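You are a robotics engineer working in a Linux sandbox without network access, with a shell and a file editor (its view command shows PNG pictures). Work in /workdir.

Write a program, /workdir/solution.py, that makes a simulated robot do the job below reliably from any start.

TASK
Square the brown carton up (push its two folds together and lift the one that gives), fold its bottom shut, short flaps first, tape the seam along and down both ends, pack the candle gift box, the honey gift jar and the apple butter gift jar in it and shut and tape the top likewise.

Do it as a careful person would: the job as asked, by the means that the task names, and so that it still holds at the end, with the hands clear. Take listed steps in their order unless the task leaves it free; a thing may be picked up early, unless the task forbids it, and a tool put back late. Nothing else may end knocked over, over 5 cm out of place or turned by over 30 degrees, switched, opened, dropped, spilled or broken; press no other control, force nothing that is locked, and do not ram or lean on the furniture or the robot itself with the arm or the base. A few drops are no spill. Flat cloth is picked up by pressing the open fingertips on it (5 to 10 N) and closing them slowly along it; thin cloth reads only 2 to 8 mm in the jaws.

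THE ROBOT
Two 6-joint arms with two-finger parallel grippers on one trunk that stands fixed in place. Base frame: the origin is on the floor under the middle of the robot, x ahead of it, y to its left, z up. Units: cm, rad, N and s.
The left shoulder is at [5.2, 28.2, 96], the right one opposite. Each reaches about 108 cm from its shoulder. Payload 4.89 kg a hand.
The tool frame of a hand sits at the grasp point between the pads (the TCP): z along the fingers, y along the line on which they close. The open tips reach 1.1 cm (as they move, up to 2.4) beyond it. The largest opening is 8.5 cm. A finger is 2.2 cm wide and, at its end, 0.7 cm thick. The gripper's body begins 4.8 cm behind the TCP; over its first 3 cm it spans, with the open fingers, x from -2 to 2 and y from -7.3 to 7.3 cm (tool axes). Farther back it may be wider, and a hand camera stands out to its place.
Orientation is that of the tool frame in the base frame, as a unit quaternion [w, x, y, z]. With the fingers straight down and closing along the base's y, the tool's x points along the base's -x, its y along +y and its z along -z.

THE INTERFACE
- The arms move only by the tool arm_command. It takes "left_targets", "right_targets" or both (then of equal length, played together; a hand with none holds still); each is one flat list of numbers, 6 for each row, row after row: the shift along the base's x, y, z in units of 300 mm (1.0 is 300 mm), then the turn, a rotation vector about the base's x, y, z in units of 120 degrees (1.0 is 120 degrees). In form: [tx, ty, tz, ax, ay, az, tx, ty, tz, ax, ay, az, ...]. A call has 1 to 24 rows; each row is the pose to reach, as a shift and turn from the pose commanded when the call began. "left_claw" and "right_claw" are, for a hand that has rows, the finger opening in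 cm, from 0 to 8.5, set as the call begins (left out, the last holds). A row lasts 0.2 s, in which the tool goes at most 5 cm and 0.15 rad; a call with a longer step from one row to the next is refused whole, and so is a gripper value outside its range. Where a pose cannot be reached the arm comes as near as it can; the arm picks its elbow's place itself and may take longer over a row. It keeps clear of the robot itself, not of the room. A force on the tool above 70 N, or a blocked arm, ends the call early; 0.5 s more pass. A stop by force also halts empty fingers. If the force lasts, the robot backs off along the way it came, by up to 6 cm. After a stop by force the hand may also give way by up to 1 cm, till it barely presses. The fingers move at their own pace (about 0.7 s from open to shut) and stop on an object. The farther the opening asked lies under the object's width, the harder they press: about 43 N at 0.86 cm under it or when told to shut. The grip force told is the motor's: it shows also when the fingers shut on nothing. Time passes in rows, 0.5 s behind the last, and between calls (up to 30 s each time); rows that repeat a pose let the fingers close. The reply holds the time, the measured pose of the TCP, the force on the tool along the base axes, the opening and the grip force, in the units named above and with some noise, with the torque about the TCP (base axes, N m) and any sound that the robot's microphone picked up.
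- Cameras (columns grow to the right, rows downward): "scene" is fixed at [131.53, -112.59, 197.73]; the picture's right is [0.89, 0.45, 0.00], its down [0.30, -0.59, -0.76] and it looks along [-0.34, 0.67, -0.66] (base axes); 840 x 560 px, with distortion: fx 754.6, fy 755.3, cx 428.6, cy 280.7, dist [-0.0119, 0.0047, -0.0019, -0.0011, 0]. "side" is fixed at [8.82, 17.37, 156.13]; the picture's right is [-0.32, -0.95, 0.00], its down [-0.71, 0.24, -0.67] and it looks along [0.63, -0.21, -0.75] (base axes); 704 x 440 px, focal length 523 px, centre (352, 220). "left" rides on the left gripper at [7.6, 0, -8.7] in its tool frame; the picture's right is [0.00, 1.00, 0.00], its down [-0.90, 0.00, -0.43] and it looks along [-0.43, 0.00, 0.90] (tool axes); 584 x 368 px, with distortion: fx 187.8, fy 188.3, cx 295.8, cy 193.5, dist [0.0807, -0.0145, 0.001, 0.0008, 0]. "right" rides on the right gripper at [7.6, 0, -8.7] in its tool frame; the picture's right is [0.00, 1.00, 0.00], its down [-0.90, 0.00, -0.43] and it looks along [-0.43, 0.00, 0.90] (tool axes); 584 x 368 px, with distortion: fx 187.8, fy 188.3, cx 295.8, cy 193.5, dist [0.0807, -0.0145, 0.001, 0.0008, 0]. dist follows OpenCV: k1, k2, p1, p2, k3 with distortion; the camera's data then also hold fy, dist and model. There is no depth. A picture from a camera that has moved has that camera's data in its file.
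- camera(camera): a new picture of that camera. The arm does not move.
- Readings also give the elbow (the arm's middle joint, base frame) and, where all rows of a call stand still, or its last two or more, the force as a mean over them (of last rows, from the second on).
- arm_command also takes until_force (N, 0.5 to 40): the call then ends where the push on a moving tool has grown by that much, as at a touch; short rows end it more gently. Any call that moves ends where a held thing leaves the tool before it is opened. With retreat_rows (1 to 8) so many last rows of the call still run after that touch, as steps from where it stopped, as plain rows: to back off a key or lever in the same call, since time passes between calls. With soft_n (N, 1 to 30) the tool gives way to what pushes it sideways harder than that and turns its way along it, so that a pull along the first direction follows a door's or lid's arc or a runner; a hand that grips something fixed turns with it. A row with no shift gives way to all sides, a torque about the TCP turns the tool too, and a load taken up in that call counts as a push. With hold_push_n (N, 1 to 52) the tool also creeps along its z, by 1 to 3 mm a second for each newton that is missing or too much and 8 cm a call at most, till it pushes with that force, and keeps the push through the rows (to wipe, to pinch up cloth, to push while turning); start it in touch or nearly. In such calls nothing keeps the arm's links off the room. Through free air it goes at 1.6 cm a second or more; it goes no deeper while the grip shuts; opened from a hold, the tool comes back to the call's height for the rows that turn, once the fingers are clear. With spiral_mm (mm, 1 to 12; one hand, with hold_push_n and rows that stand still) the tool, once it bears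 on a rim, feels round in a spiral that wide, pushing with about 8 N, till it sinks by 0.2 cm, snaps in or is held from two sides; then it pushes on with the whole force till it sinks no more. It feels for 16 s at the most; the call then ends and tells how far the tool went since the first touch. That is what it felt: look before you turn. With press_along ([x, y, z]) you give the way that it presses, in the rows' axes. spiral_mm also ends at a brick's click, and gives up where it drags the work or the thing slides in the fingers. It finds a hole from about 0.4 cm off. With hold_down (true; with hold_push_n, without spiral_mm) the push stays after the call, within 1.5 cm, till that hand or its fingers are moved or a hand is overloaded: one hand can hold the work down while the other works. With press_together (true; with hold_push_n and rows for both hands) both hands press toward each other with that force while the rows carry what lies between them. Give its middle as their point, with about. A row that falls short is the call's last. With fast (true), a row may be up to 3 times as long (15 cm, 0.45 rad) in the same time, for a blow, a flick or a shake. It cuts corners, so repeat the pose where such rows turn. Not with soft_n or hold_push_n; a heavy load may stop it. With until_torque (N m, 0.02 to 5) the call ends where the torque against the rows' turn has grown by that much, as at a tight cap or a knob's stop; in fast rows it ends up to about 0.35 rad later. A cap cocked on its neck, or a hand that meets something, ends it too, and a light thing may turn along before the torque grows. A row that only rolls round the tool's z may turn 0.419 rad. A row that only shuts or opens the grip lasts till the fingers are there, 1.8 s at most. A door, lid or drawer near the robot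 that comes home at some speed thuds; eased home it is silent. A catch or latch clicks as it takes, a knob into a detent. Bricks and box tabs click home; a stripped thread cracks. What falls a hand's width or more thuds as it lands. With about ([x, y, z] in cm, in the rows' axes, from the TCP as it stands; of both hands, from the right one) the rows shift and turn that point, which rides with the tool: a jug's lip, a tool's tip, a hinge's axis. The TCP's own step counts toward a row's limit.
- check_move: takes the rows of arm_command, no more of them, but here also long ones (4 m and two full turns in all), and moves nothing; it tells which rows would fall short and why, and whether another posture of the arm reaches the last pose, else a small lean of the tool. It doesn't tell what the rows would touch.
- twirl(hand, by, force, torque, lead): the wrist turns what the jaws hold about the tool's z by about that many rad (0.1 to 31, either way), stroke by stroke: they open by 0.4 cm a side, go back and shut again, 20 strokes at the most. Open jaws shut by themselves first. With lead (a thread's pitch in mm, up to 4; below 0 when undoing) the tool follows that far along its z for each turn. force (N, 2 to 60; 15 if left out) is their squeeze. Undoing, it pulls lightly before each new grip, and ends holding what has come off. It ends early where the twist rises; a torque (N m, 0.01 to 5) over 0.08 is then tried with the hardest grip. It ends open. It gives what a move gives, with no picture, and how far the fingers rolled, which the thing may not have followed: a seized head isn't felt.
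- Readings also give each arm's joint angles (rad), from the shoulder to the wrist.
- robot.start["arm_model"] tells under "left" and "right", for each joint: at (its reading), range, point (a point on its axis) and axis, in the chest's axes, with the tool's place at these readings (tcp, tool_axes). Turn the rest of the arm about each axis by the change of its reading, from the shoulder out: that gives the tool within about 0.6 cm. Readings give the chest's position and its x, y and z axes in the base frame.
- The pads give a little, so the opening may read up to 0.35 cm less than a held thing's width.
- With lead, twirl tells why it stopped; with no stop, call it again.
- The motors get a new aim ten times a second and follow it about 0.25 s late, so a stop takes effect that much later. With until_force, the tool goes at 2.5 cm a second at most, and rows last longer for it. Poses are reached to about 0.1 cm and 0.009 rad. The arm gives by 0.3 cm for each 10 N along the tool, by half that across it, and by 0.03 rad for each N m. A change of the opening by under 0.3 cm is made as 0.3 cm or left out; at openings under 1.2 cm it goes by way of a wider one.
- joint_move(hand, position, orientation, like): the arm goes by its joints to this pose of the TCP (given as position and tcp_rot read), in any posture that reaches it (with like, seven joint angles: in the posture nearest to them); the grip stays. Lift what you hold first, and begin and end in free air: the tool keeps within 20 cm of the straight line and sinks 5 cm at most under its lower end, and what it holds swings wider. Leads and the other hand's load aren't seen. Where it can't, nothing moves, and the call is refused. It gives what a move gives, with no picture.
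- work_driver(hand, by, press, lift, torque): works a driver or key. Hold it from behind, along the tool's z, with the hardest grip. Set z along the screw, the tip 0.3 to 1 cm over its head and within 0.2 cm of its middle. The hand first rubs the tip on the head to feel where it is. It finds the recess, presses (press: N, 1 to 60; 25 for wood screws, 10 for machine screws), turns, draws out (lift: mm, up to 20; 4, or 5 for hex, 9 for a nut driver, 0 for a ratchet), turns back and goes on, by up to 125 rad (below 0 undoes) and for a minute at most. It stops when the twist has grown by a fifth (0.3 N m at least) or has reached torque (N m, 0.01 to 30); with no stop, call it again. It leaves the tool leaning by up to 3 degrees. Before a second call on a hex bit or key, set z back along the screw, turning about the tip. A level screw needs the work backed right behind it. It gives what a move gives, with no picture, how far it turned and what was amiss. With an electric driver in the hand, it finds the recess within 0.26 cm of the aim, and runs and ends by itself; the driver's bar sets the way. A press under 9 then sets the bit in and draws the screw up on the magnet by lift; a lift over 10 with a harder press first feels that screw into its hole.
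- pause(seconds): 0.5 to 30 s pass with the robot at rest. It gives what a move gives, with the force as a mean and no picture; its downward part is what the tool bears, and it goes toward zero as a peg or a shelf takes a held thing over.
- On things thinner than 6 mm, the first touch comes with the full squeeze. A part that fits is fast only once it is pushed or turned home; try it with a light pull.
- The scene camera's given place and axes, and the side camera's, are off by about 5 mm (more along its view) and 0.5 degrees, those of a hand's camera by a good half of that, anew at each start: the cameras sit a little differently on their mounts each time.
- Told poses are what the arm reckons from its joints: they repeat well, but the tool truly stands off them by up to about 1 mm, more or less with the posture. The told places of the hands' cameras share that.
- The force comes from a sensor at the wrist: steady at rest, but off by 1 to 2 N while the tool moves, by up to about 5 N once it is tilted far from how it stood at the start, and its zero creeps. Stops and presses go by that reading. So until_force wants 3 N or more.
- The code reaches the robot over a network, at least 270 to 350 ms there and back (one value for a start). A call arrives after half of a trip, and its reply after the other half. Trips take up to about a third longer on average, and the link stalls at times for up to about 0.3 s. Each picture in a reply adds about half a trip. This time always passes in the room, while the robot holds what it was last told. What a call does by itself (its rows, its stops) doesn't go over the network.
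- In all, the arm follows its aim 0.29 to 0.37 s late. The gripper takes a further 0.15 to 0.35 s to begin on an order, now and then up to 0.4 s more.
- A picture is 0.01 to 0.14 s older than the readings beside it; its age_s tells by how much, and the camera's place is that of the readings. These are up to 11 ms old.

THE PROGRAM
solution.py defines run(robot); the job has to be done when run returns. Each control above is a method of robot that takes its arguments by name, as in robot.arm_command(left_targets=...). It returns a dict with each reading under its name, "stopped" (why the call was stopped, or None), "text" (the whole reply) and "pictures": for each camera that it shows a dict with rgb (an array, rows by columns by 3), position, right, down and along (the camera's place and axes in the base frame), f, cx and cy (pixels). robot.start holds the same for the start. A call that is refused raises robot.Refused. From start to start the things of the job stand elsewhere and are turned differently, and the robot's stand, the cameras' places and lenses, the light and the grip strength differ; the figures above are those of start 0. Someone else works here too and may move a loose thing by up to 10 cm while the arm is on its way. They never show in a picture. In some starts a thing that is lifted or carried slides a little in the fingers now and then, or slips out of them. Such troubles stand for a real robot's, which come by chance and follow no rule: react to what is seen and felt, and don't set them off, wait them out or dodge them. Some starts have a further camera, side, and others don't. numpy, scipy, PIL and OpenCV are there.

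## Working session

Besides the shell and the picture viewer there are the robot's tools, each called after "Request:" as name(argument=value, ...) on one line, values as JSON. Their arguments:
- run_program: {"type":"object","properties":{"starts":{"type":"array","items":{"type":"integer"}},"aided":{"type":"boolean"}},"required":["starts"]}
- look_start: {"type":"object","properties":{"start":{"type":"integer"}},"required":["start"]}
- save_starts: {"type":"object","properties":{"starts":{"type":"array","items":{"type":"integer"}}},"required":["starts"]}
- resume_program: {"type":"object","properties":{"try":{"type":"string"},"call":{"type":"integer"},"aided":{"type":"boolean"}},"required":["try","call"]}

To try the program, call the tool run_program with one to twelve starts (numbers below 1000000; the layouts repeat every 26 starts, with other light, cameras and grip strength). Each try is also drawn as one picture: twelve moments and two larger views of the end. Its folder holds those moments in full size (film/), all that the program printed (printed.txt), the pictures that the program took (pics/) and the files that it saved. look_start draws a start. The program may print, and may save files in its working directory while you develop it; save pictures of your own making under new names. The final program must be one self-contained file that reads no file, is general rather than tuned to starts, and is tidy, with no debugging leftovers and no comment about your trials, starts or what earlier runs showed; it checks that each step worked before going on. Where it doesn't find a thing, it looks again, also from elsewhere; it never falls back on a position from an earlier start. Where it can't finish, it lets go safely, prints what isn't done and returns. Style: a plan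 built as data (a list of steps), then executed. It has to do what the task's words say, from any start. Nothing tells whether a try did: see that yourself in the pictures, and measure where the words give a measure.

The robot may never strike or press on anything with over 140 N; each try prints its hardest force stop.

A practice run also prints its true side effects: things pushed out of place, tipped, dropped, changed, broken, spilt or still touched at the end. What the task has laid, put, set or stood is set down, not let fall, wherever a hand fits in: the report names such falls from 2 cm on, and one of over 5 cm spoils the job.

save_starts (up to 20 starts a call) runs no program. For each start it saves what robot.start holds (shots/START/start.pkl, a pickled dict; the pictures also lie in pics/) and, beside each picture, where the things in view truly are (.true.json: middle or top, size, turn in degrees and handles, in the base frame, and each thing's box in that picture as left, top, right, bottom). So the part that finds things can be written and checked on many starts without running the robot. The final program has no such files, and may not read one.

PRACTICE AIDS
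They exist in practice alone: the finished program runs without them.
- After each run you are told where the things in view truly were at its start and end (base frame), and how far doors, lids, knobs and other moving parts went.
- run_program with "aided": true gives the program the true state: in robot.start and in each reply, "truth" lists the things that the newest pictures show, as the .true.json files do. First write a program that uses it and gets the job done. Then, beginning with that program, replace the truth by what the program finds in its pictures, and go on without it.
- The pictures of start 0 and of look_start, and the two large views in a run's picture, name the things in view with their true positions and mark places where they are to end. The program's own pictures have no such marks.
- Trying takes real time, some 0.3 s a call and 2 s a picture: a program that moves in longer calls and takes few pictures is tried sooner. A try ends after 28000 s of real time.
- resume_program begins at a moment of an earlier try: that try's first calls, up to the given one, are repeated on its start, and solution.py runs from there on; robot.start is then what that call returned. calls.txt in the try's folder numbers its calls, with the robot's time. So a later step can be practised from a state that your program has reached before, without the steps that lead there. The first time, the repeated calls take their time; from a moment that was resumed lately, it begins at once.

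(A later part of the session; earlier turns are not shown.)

View /workdir/tmp/m0.png

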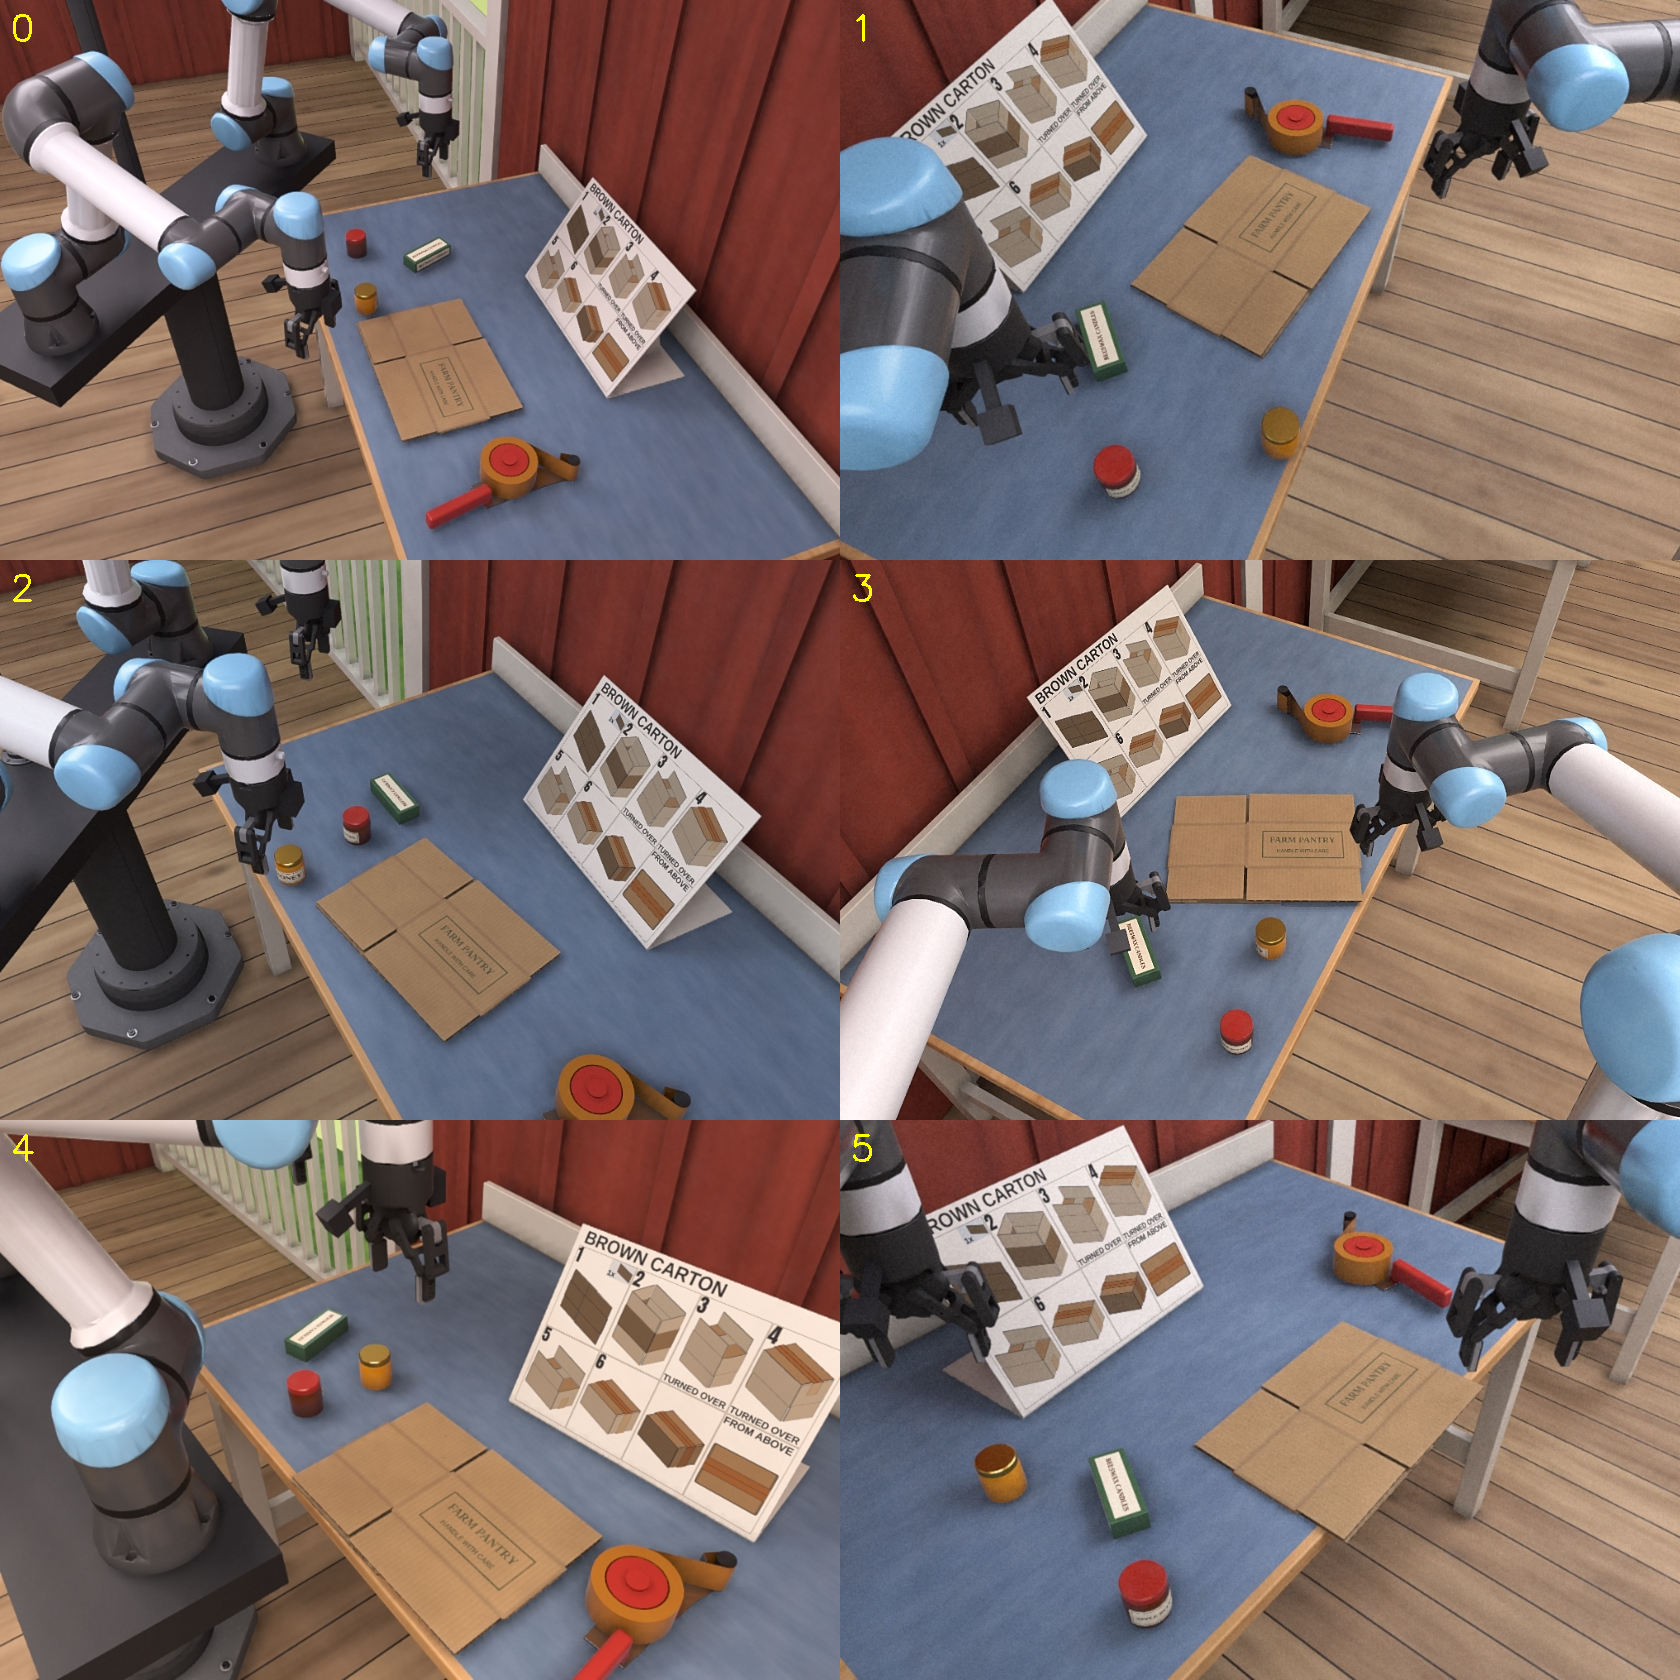

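View /workdir/tmp/m6.png

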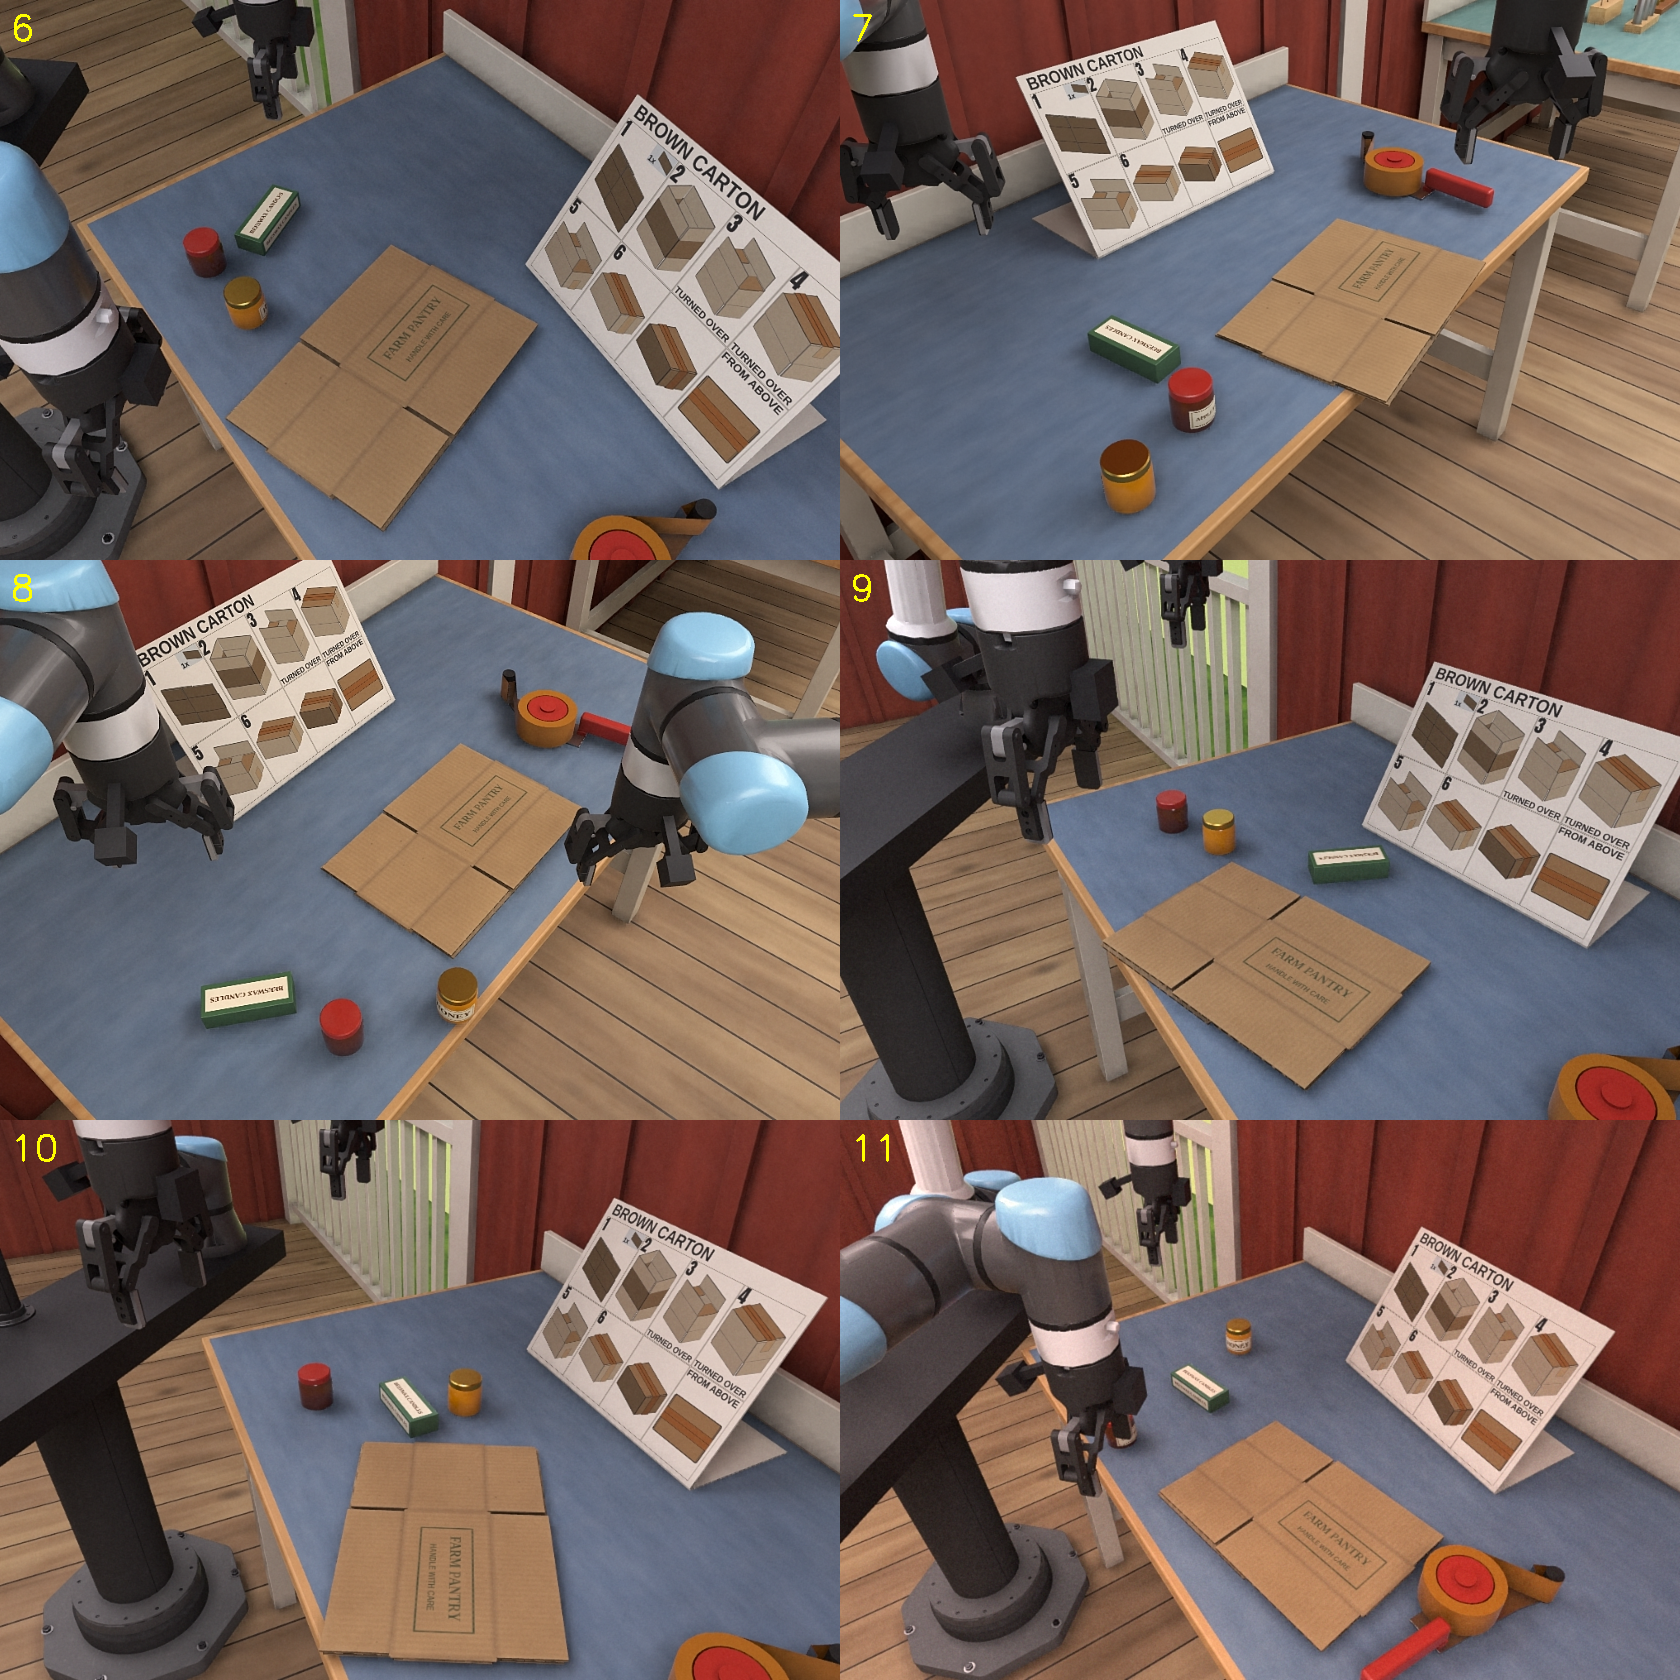

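View /workdir/tmp/m12.png

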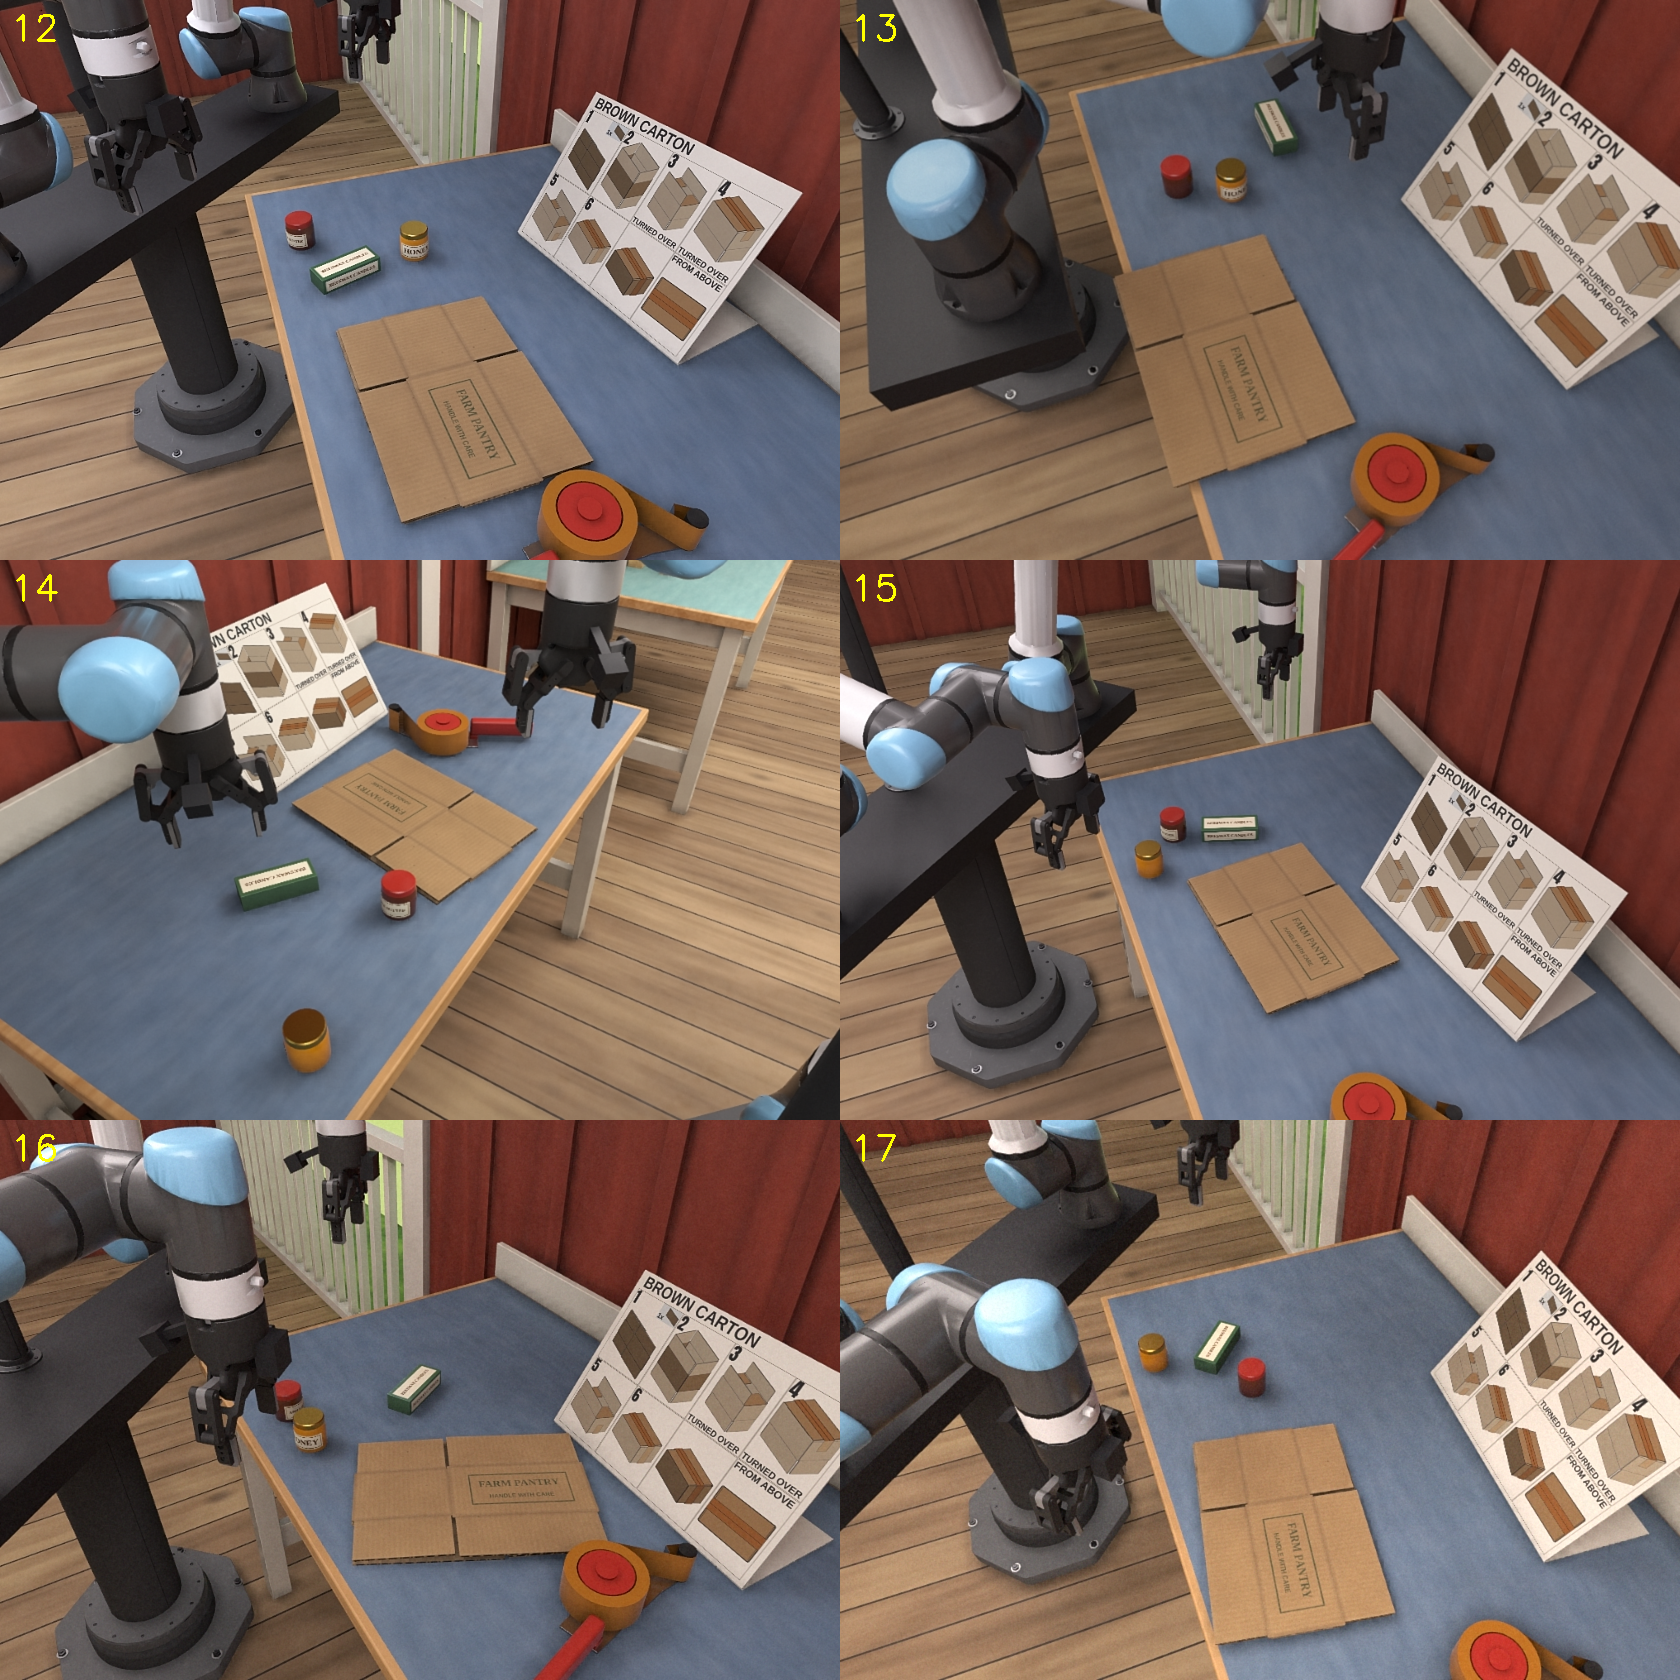

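View /workdir/tmp/m18.png

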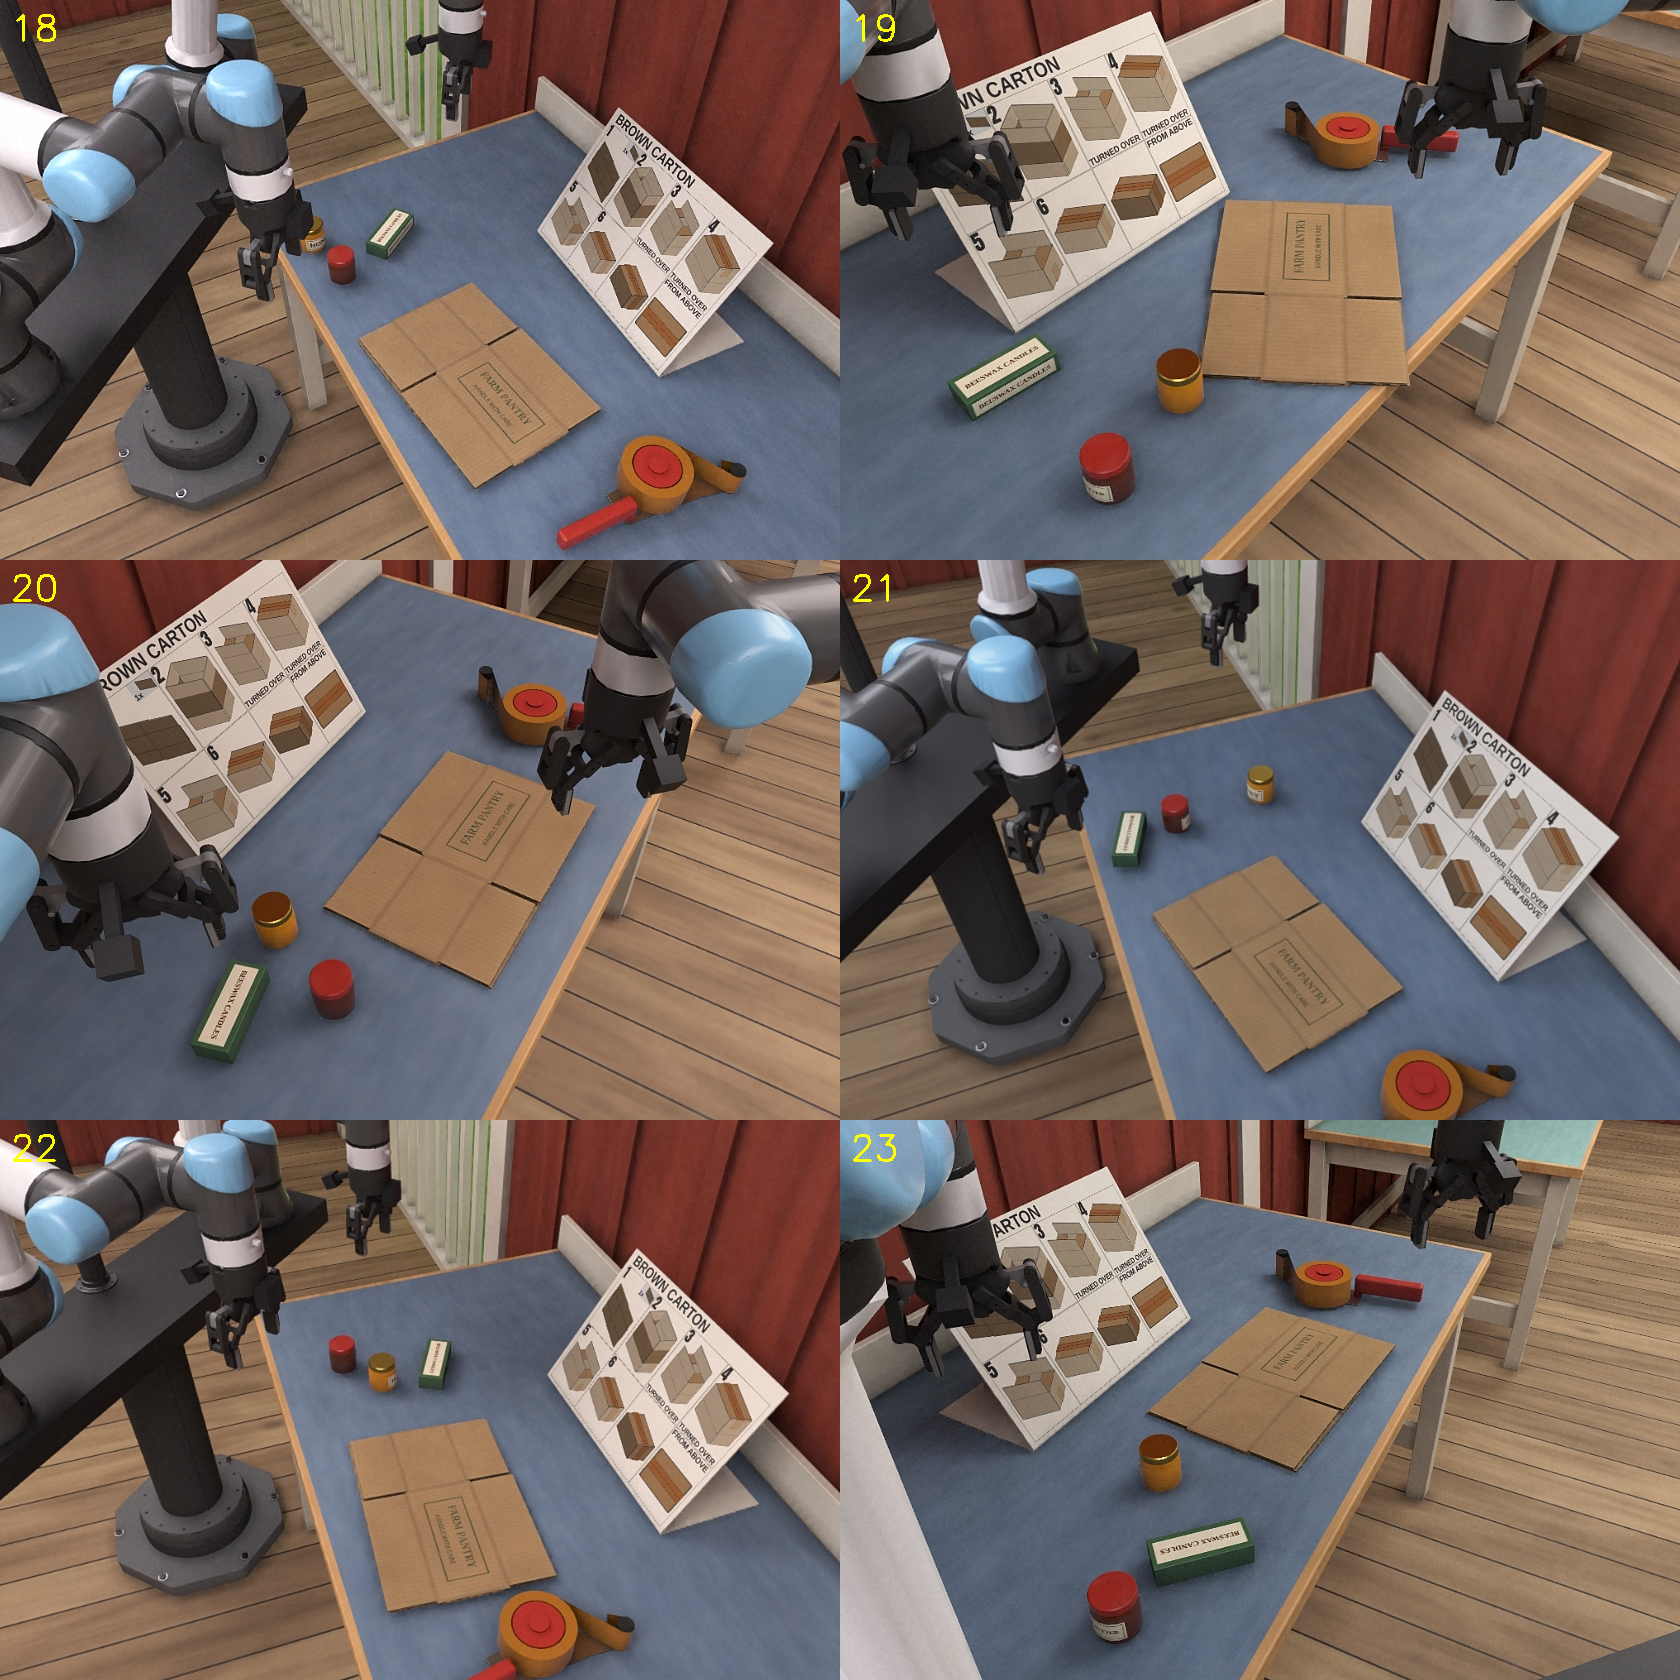

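```bash
cd /workdir; python3 -c "
import cv2,numpy as np
im=cv2.imread('shots/4/pics/000_scene.png')
a=cv2.resize(im[90:430,500:840],None,fx=2.6,fy=2.6,interpolation=cv2.INTER_CUBIC)
im=cv2.imread('shots/18/pics/000_scene.png')
b=cv2.resize(im[420:560,545:765],None,fx=3.2,fy=3.2,interpolation=cv2.INTER_CUBIC)
im=cv2.imread('shots/5/pics/000_scene.png')
c=cv2.resize(im[75:205,440:660],None,fx=3.2,fy=3.2,interpolation=cv2.INTER_CUBIC)
r=np.vstack([b,c]); r=cv2.copyMakeBorder(r,0,a.shape[0]-r.shape[0],0,0,0)
cv2.imwrite('tmp/a.png',np.hstack([a,r]))
"
```

```text
(no output)
```

View /workdir/tmp/a.png

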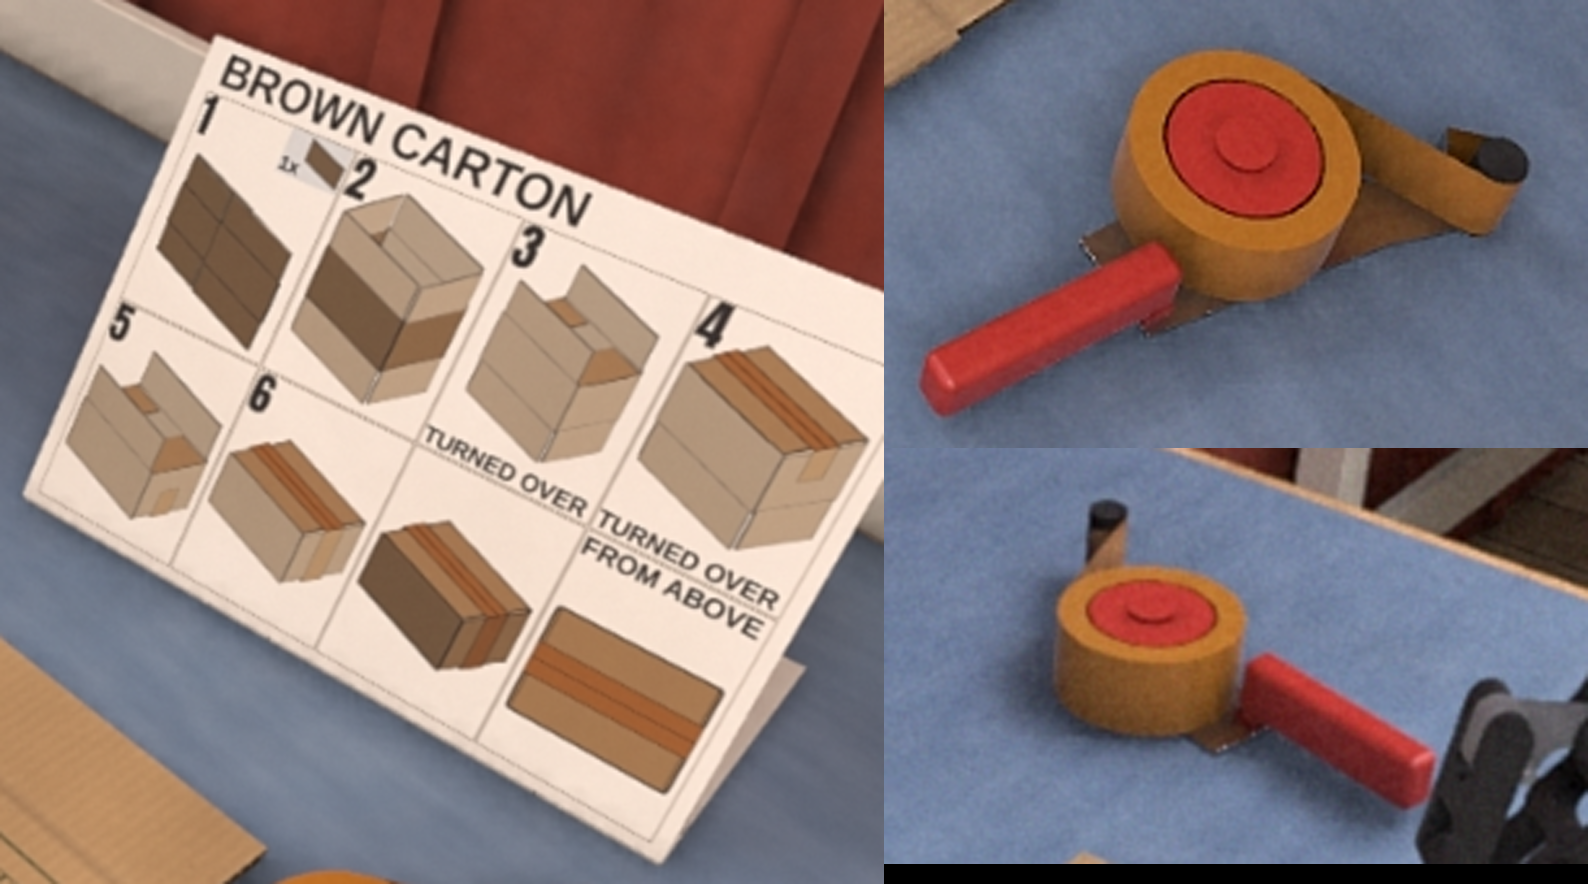

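```bash
mkdir -p /workdir/dev; cd /workdir/dev; cat > geo.py <<'EOF'
import math
import numpy as np
import cv2
from scipy.spatial.transform import Rotation as Rot

def V(*a): return np.array(a, float)
def unit(v):
    v = np.asarray(v, float); return v / np.linalg.norm(v)
def rotv(v): return Rot.from_rotvec(np.asarray(v, float)).as_matrix()
def logr(R): return Rot.from_matrix(R).as_rotvec()
def quat_mat(q): return Rot.from_quat([q[1], q[2], q[3], q[0]]).as_matrix()
def mat_quat(R):
    x, y, z, w = Rot.from_matrix(R).as_quat(); return [w, x, y, z]
def frame(z, y=None, x=None):
    z = unit(z)
    if y is not None:
        y = unit(y - z * np.dot(y, z)); return np.column_stack([np.cross(y, z), y, z])
    x = unit(x - z * np.dot(x, z)); return np.column_stack([x, np.cross(z, x), z])

class Cam:
    def __init__(s, p):
        s.rgb = p.get('rgb')
        s.pos = np.array(p['position'], float)
        s.R = np.array([p['right'], p['down'], p['along']], float)
        s.K = np.array([[p['f'], 0, p['cx']], [0, p.get('fy', p['f']), p['cy']], [0, 0, 1]], float)
        s.dist = np.array(p.get('dist', [0] * 5), float)
    def project(s, P):
        P = np.atleast_2d(P); c = (P - s.pos) @ s.R.T
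        x, y = c[:, 0] / c[:, 2], c[:, 1] / c[:, 2]
        k1, k2, p1, p2, k3 = s.dist; r = x * x + y * y
        g = 1 + k1 * r + k2 * r * r + k3 * r ** 3
        xd = x * g + 2 * p1 * x * y + p2 * (r + 2 * x * x); yd = y * g + p1 * (r + 2 * y * y) + 2 * p2 * x * y
        return np.column_stack([s.K[0, 0] * xd + s.K[0, 2], s.K[1, 1] * yd + s.K[1, 2]])
    def rays(s, uv):
        uv = np.asarray(uv, float).reshape(-1, 1, 2)
        n = cv2.undistortPoints(uv, s.K, s.dist).reshape(-1, 2)
        return np.column_stack([n, np.ones(len(n))]) @ s.R
    def on_plane(s, uv, z):
        d = s.rays(uv); return s.pos + d * ((z - s.pos[2]) / d[:, 2])[:, None]
    def ortho(s, x0, x1, y0, y1, z, res):
        X, Y = np.meshgrid(np.arange(x0, x1, res), np.arange(y1, y0, -res))
        P = np.column_stack([X.ravel(), Y.ravel(), np.full(X.size, z)])
        uv = s.project(P).astype(np.float32)
        c = (P - s.pos) @ s.R.T
        uv[(c[:, 2] < 0.1) | (np.hypot(c[:, 0], c[:, 1]) > 2.0 * c[:, 2])] = -100
        return cv2.remap(s.rgb, uv[:, 0].reshape(X.shape), uv[:, 1].reshape(X.shape), cv2.INTER_LINEAR)
EOF
cat > ortho_all.py <<'EOF'
from geo import *
import pickle
ims=[]
for s in range(26):
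    d=pickle.load(open(f'../shots/{s}/start.pkl','rb'))
    outs=[Cam(d['pictures'][c]).ortho(0,150,-110,70,74,0.6) for c in ('scene','side')]
    a,b=outs
    m=(b.sum(2)==0)
    o=b.copy(); o[m]=a[m]
    o=o[:,:,::-1].copy()
    for y in (42,-42):
        cv2.circle(o,(int(6/.6),int((70-y)/.6)),4,(0,255,0),-1)
        cv2.circle(o,(int(6/.6),int((70-y)/.6)),int(90/.6),(0,255,0),1)
    cv2.putText(o,str(s),(10,25),0,0.8,(0,255,255),2)
    ims.append(o)
ims+= [ims[0]*0]*2
cv2.imwrite('../tmp/a.png',np.vstack([np.hstack(ims[i:i+7]) for i in range(0,28,7)]))
EOF
python3 ortho_all.py
```

```text
(no output)
```

View /workdir/tmp/a.png

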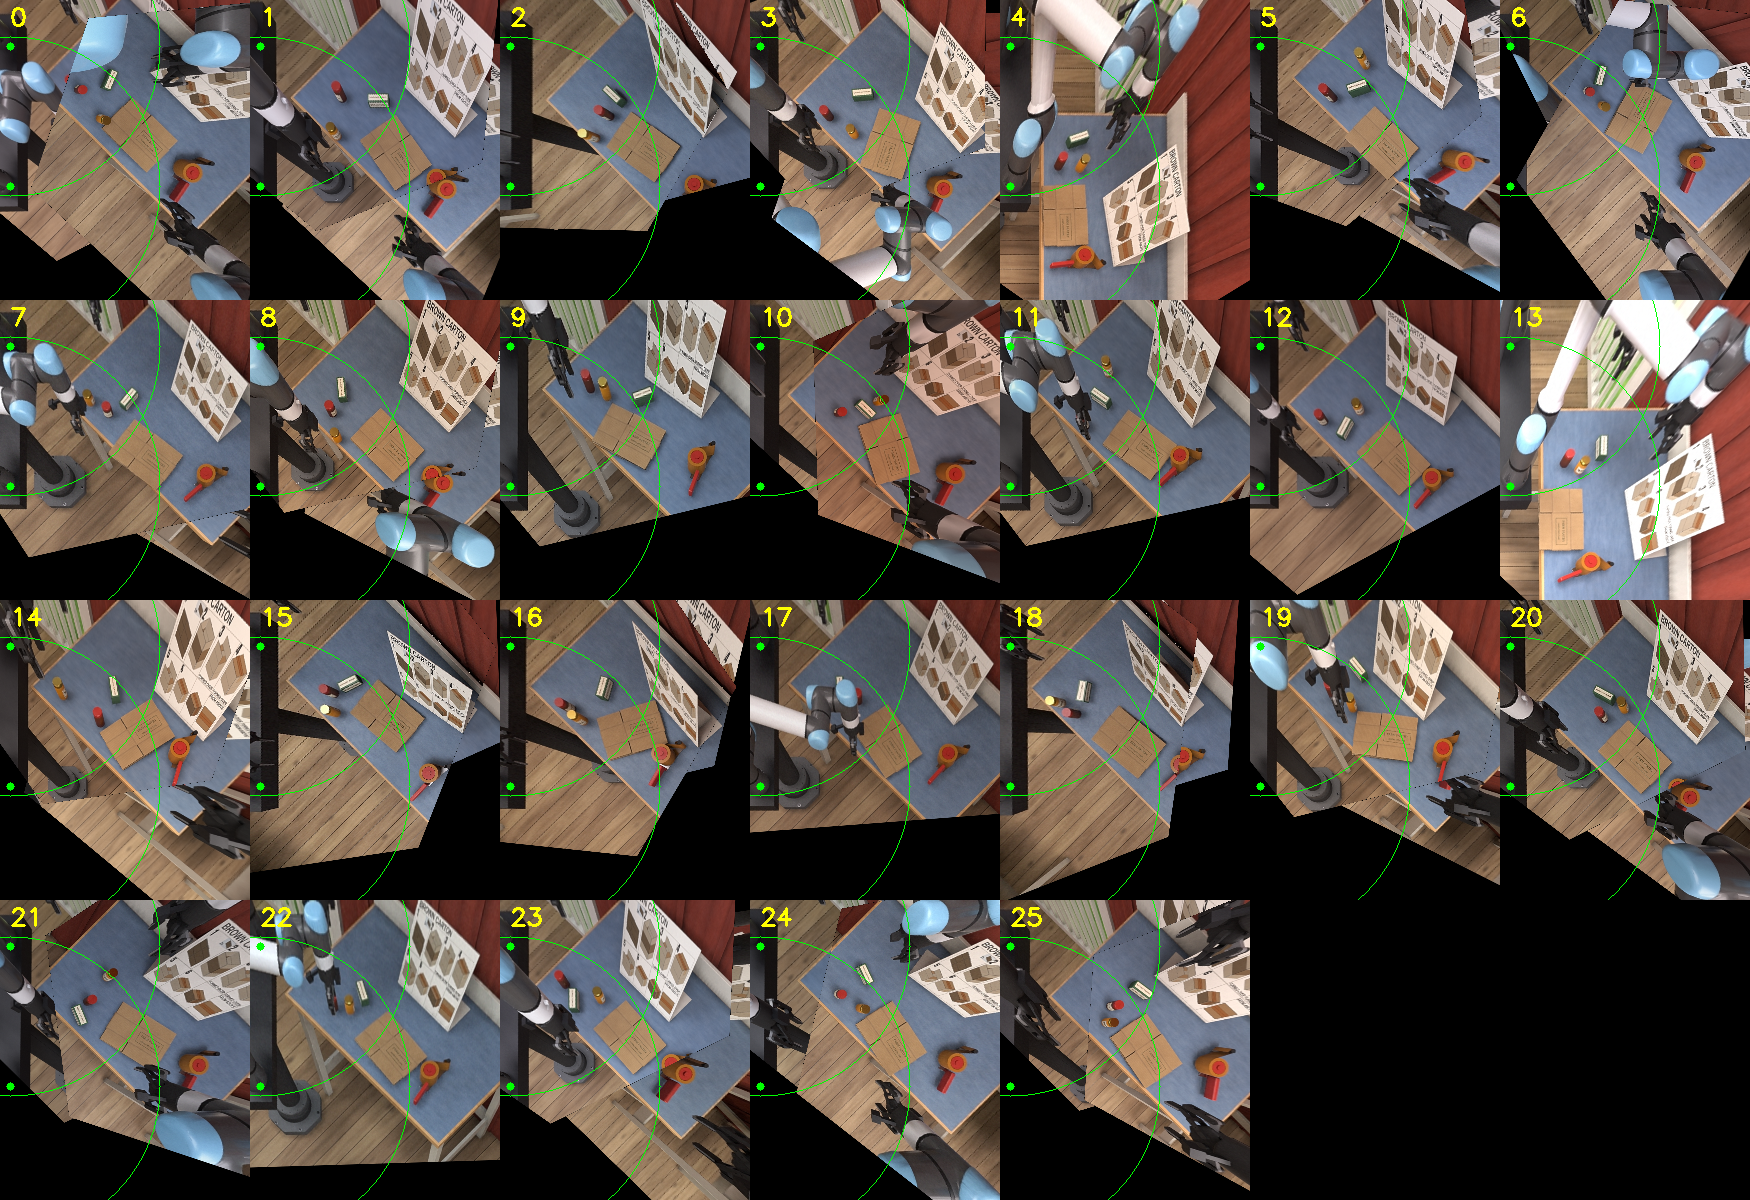

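```bash
cd /workdir/dev; cat > rig.py <<'EOF'
HANDS = ('left', 'right')

def between(a, b, step=4.0, turn=0.13):
    d = b[0] - a[0]; w = logr(b[1] @ a[1].T)
    n = max(1, math.ceil(np.linalg.norm(d) / step - 1e-6), math.ceil(np.linalg.norm(w) / turn - 1e-6))
    return [(a[0] + d * k / n, rotv(w * k / n) @ a[1]) for k in range(1, n + 1)]

class Rig:
    def __init__(s, robot):
        s.robot = robot; s.r = robot.start; s.truth = {}; s.verbose = True
        s.note(robot.start)
        s.cmd = {h: s.pose(h) for h in HANDS}
    def note(s, r):
        if 'left_position' in r: s.r = r
        t = r.get('truth')
        if t:
            for k in (t['things'] if isinstance(t, dict) else t): s.truth[k['name']] = k
        return r
    def pose(s, h): return V(*s.r[h + '_position']), quat_mat(s.r[h + '_tcp_rot'])
    def force(s, h): return V(*s.r[h + '_contact_force'])
    def sync(s, h): s.cmd[h] = s.pose(h)
    def show(s, tag='', hands=HANDS):
        r = s.r
        print(tag, 't=%.1f' % r['t'], 'STOP ' + str(r['stopped']) if r.get('stopped') else '', *[
            '| %s p%s e%.1f F%s T%s w%.2f/%.0f' % (h[0], np.round(r[h + '_position'], 1).tolist(), np.linalg.norm(s.cmd[h][0] - s.pose(h)[0]),
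             np.round(r[h + '_contact_force'], 1).tolist(), np.round(r[h + '_ft_torque'], 2).tolist(), r[h + '_grip_width'], r[h + '_grip_force']) for h in hands],
            *[l for l in r['text'].split('\n') if 'sound' in l or 'heard' in l])
    def rows(s, paths, claws=None, **kw):
        n = max(len(p) for p in paths.values())
        paths = {h: list(p) + [p[-1]] * (n - len(p)) for h, p in paths.items()}
        for i in range(0, n, 24):
            args = dict(kw)
            for h, p in paths.items():
                p0, R0 = s.cmd[h]
                args[h + '_targets'] = [float(x) for q, R in p[i:i + 24] for x in (*((q - p0) / 30), *(logr(R @ R0.T) / (2 * math.pi / 3)))]
                if claws and h in claws and i == 0: args[h + '_claw'] = claws[h]
            r = s.note(s.robot.arm_command(**args))
            for h, p in paths.items(): s.cmd[h] = p[i:i + 24][-1]
            if r['stopped'] or 'soft_n' in kw or 'hold_push_n' in kw:
                for h in paths: s.sync(h)
            if r['stopped']: break
        return r
    def go(s, h, *poses, step=4.0, turn=0.13, claw=None, **kw):
        path = []; a = s.cmd[h]
        for b in poses:
            b = (V(*b[0]), a[1] if b[1] is None else b[1])
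            path += between(a, b, step, turn); a = b
        return s.rows({h: path}, None if claw is None else {h: claw}, **kw)
    def both(s, left, right, step=4.0, turn=0.13, claws=None, **kw):
        paths = {'left': [], 'right': []}; a = dict(s.cmd)
        for b in zip(left, right):
            b = {h: (V(*x[0]), a[h][1] if x[1] is None else x[1]) for h, x in zip(HANDS, b)}
            n = max(len(between(a[h], b[h], step, turn)) for h in HANDS)
            for h in HANDS:
                d = b[h][0] - a[h][0]; w = logr(b[h][1] @ a[h][1].T)
                paths[h] += [(a[h][0] + d * k / n, rotv(w * k / n) @ a[h][1]) for k in range(1, n + 1)]
            a = b
        return s.rows(paths, claws, **kw)
    def shift(s, h, d, **kw): return s.go(h, (s.cmd[h][0] + V(*d), None), **kw)
    def claw(s, h, w, n=1): return s.rows({h: [s.cmd[h]] * n}, {h: w})
    def jump(s, h, p, R, like=None):
        kw = {} if like is None else {'like': [float(x) for x in like]}
        r = s.note(s.robot.joint_move(hand=h, position=[float(x) for x in p], orientation=[float(x) for x in mat_quat(R)], **kw))
        s.sync(h); return r
    def look(s, name):
        return Cam(s.note(s.robot.camera(camera=name))['pictures'][name])
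    def aim(s, h, eye, at, right):
        along = unit(V(*at) - V(*eye)); right = unit(V(*right) - along * np.dot(right, along))
        C = np.column_stack([right, np.cross(along, right), along])
        T = np.column_stack([[0, 1, 0], unit([-0.9032, 0, -0.4292]), unit([-0.4292, 0, 0.9032])])
        R = C @ T.T
        return V(*eye) - R @ V(7.6, 0, -8.7), R
EOF
cat > mk.sh <<'EOF'
#!/bin/bash
cd /workdir/dev; cat geo.py rig.py "$@" > ../solution.py
EOF
chmod +x mk.sh
python3 -c "
from geo import *
import pickle
d=pickle.load(open('../shots/4/start.pkl','rb'))
c=Cam(d['pictures']['scene'])
print(c.on_plane([[632,465]],79.5),c.on_plane([[727,440]],79.5), d['right_position'], d['left_position'])
"
cat > e1.py <<'EOF'
def run(robot):
    import os
    print(os.getcwd(), os.path.exists('/workdir/dev/rig.py'))
    g = Rig(robot)
    r = g.go('right', ((45, -75, 100), None)); print(r['text'], list(r), list(r['pictures']))
    print(r.get('truth'))
    g.look('right')
EOF
./mk.sh e1.py
```

```text
[[ 47.39383527 -84.87318422  79.5       ]] [[ 59.35547318 -89.7028654   79.5       ]] [39.81, -49.13, 107.04] [46.73, -7.93, 104.73]
```

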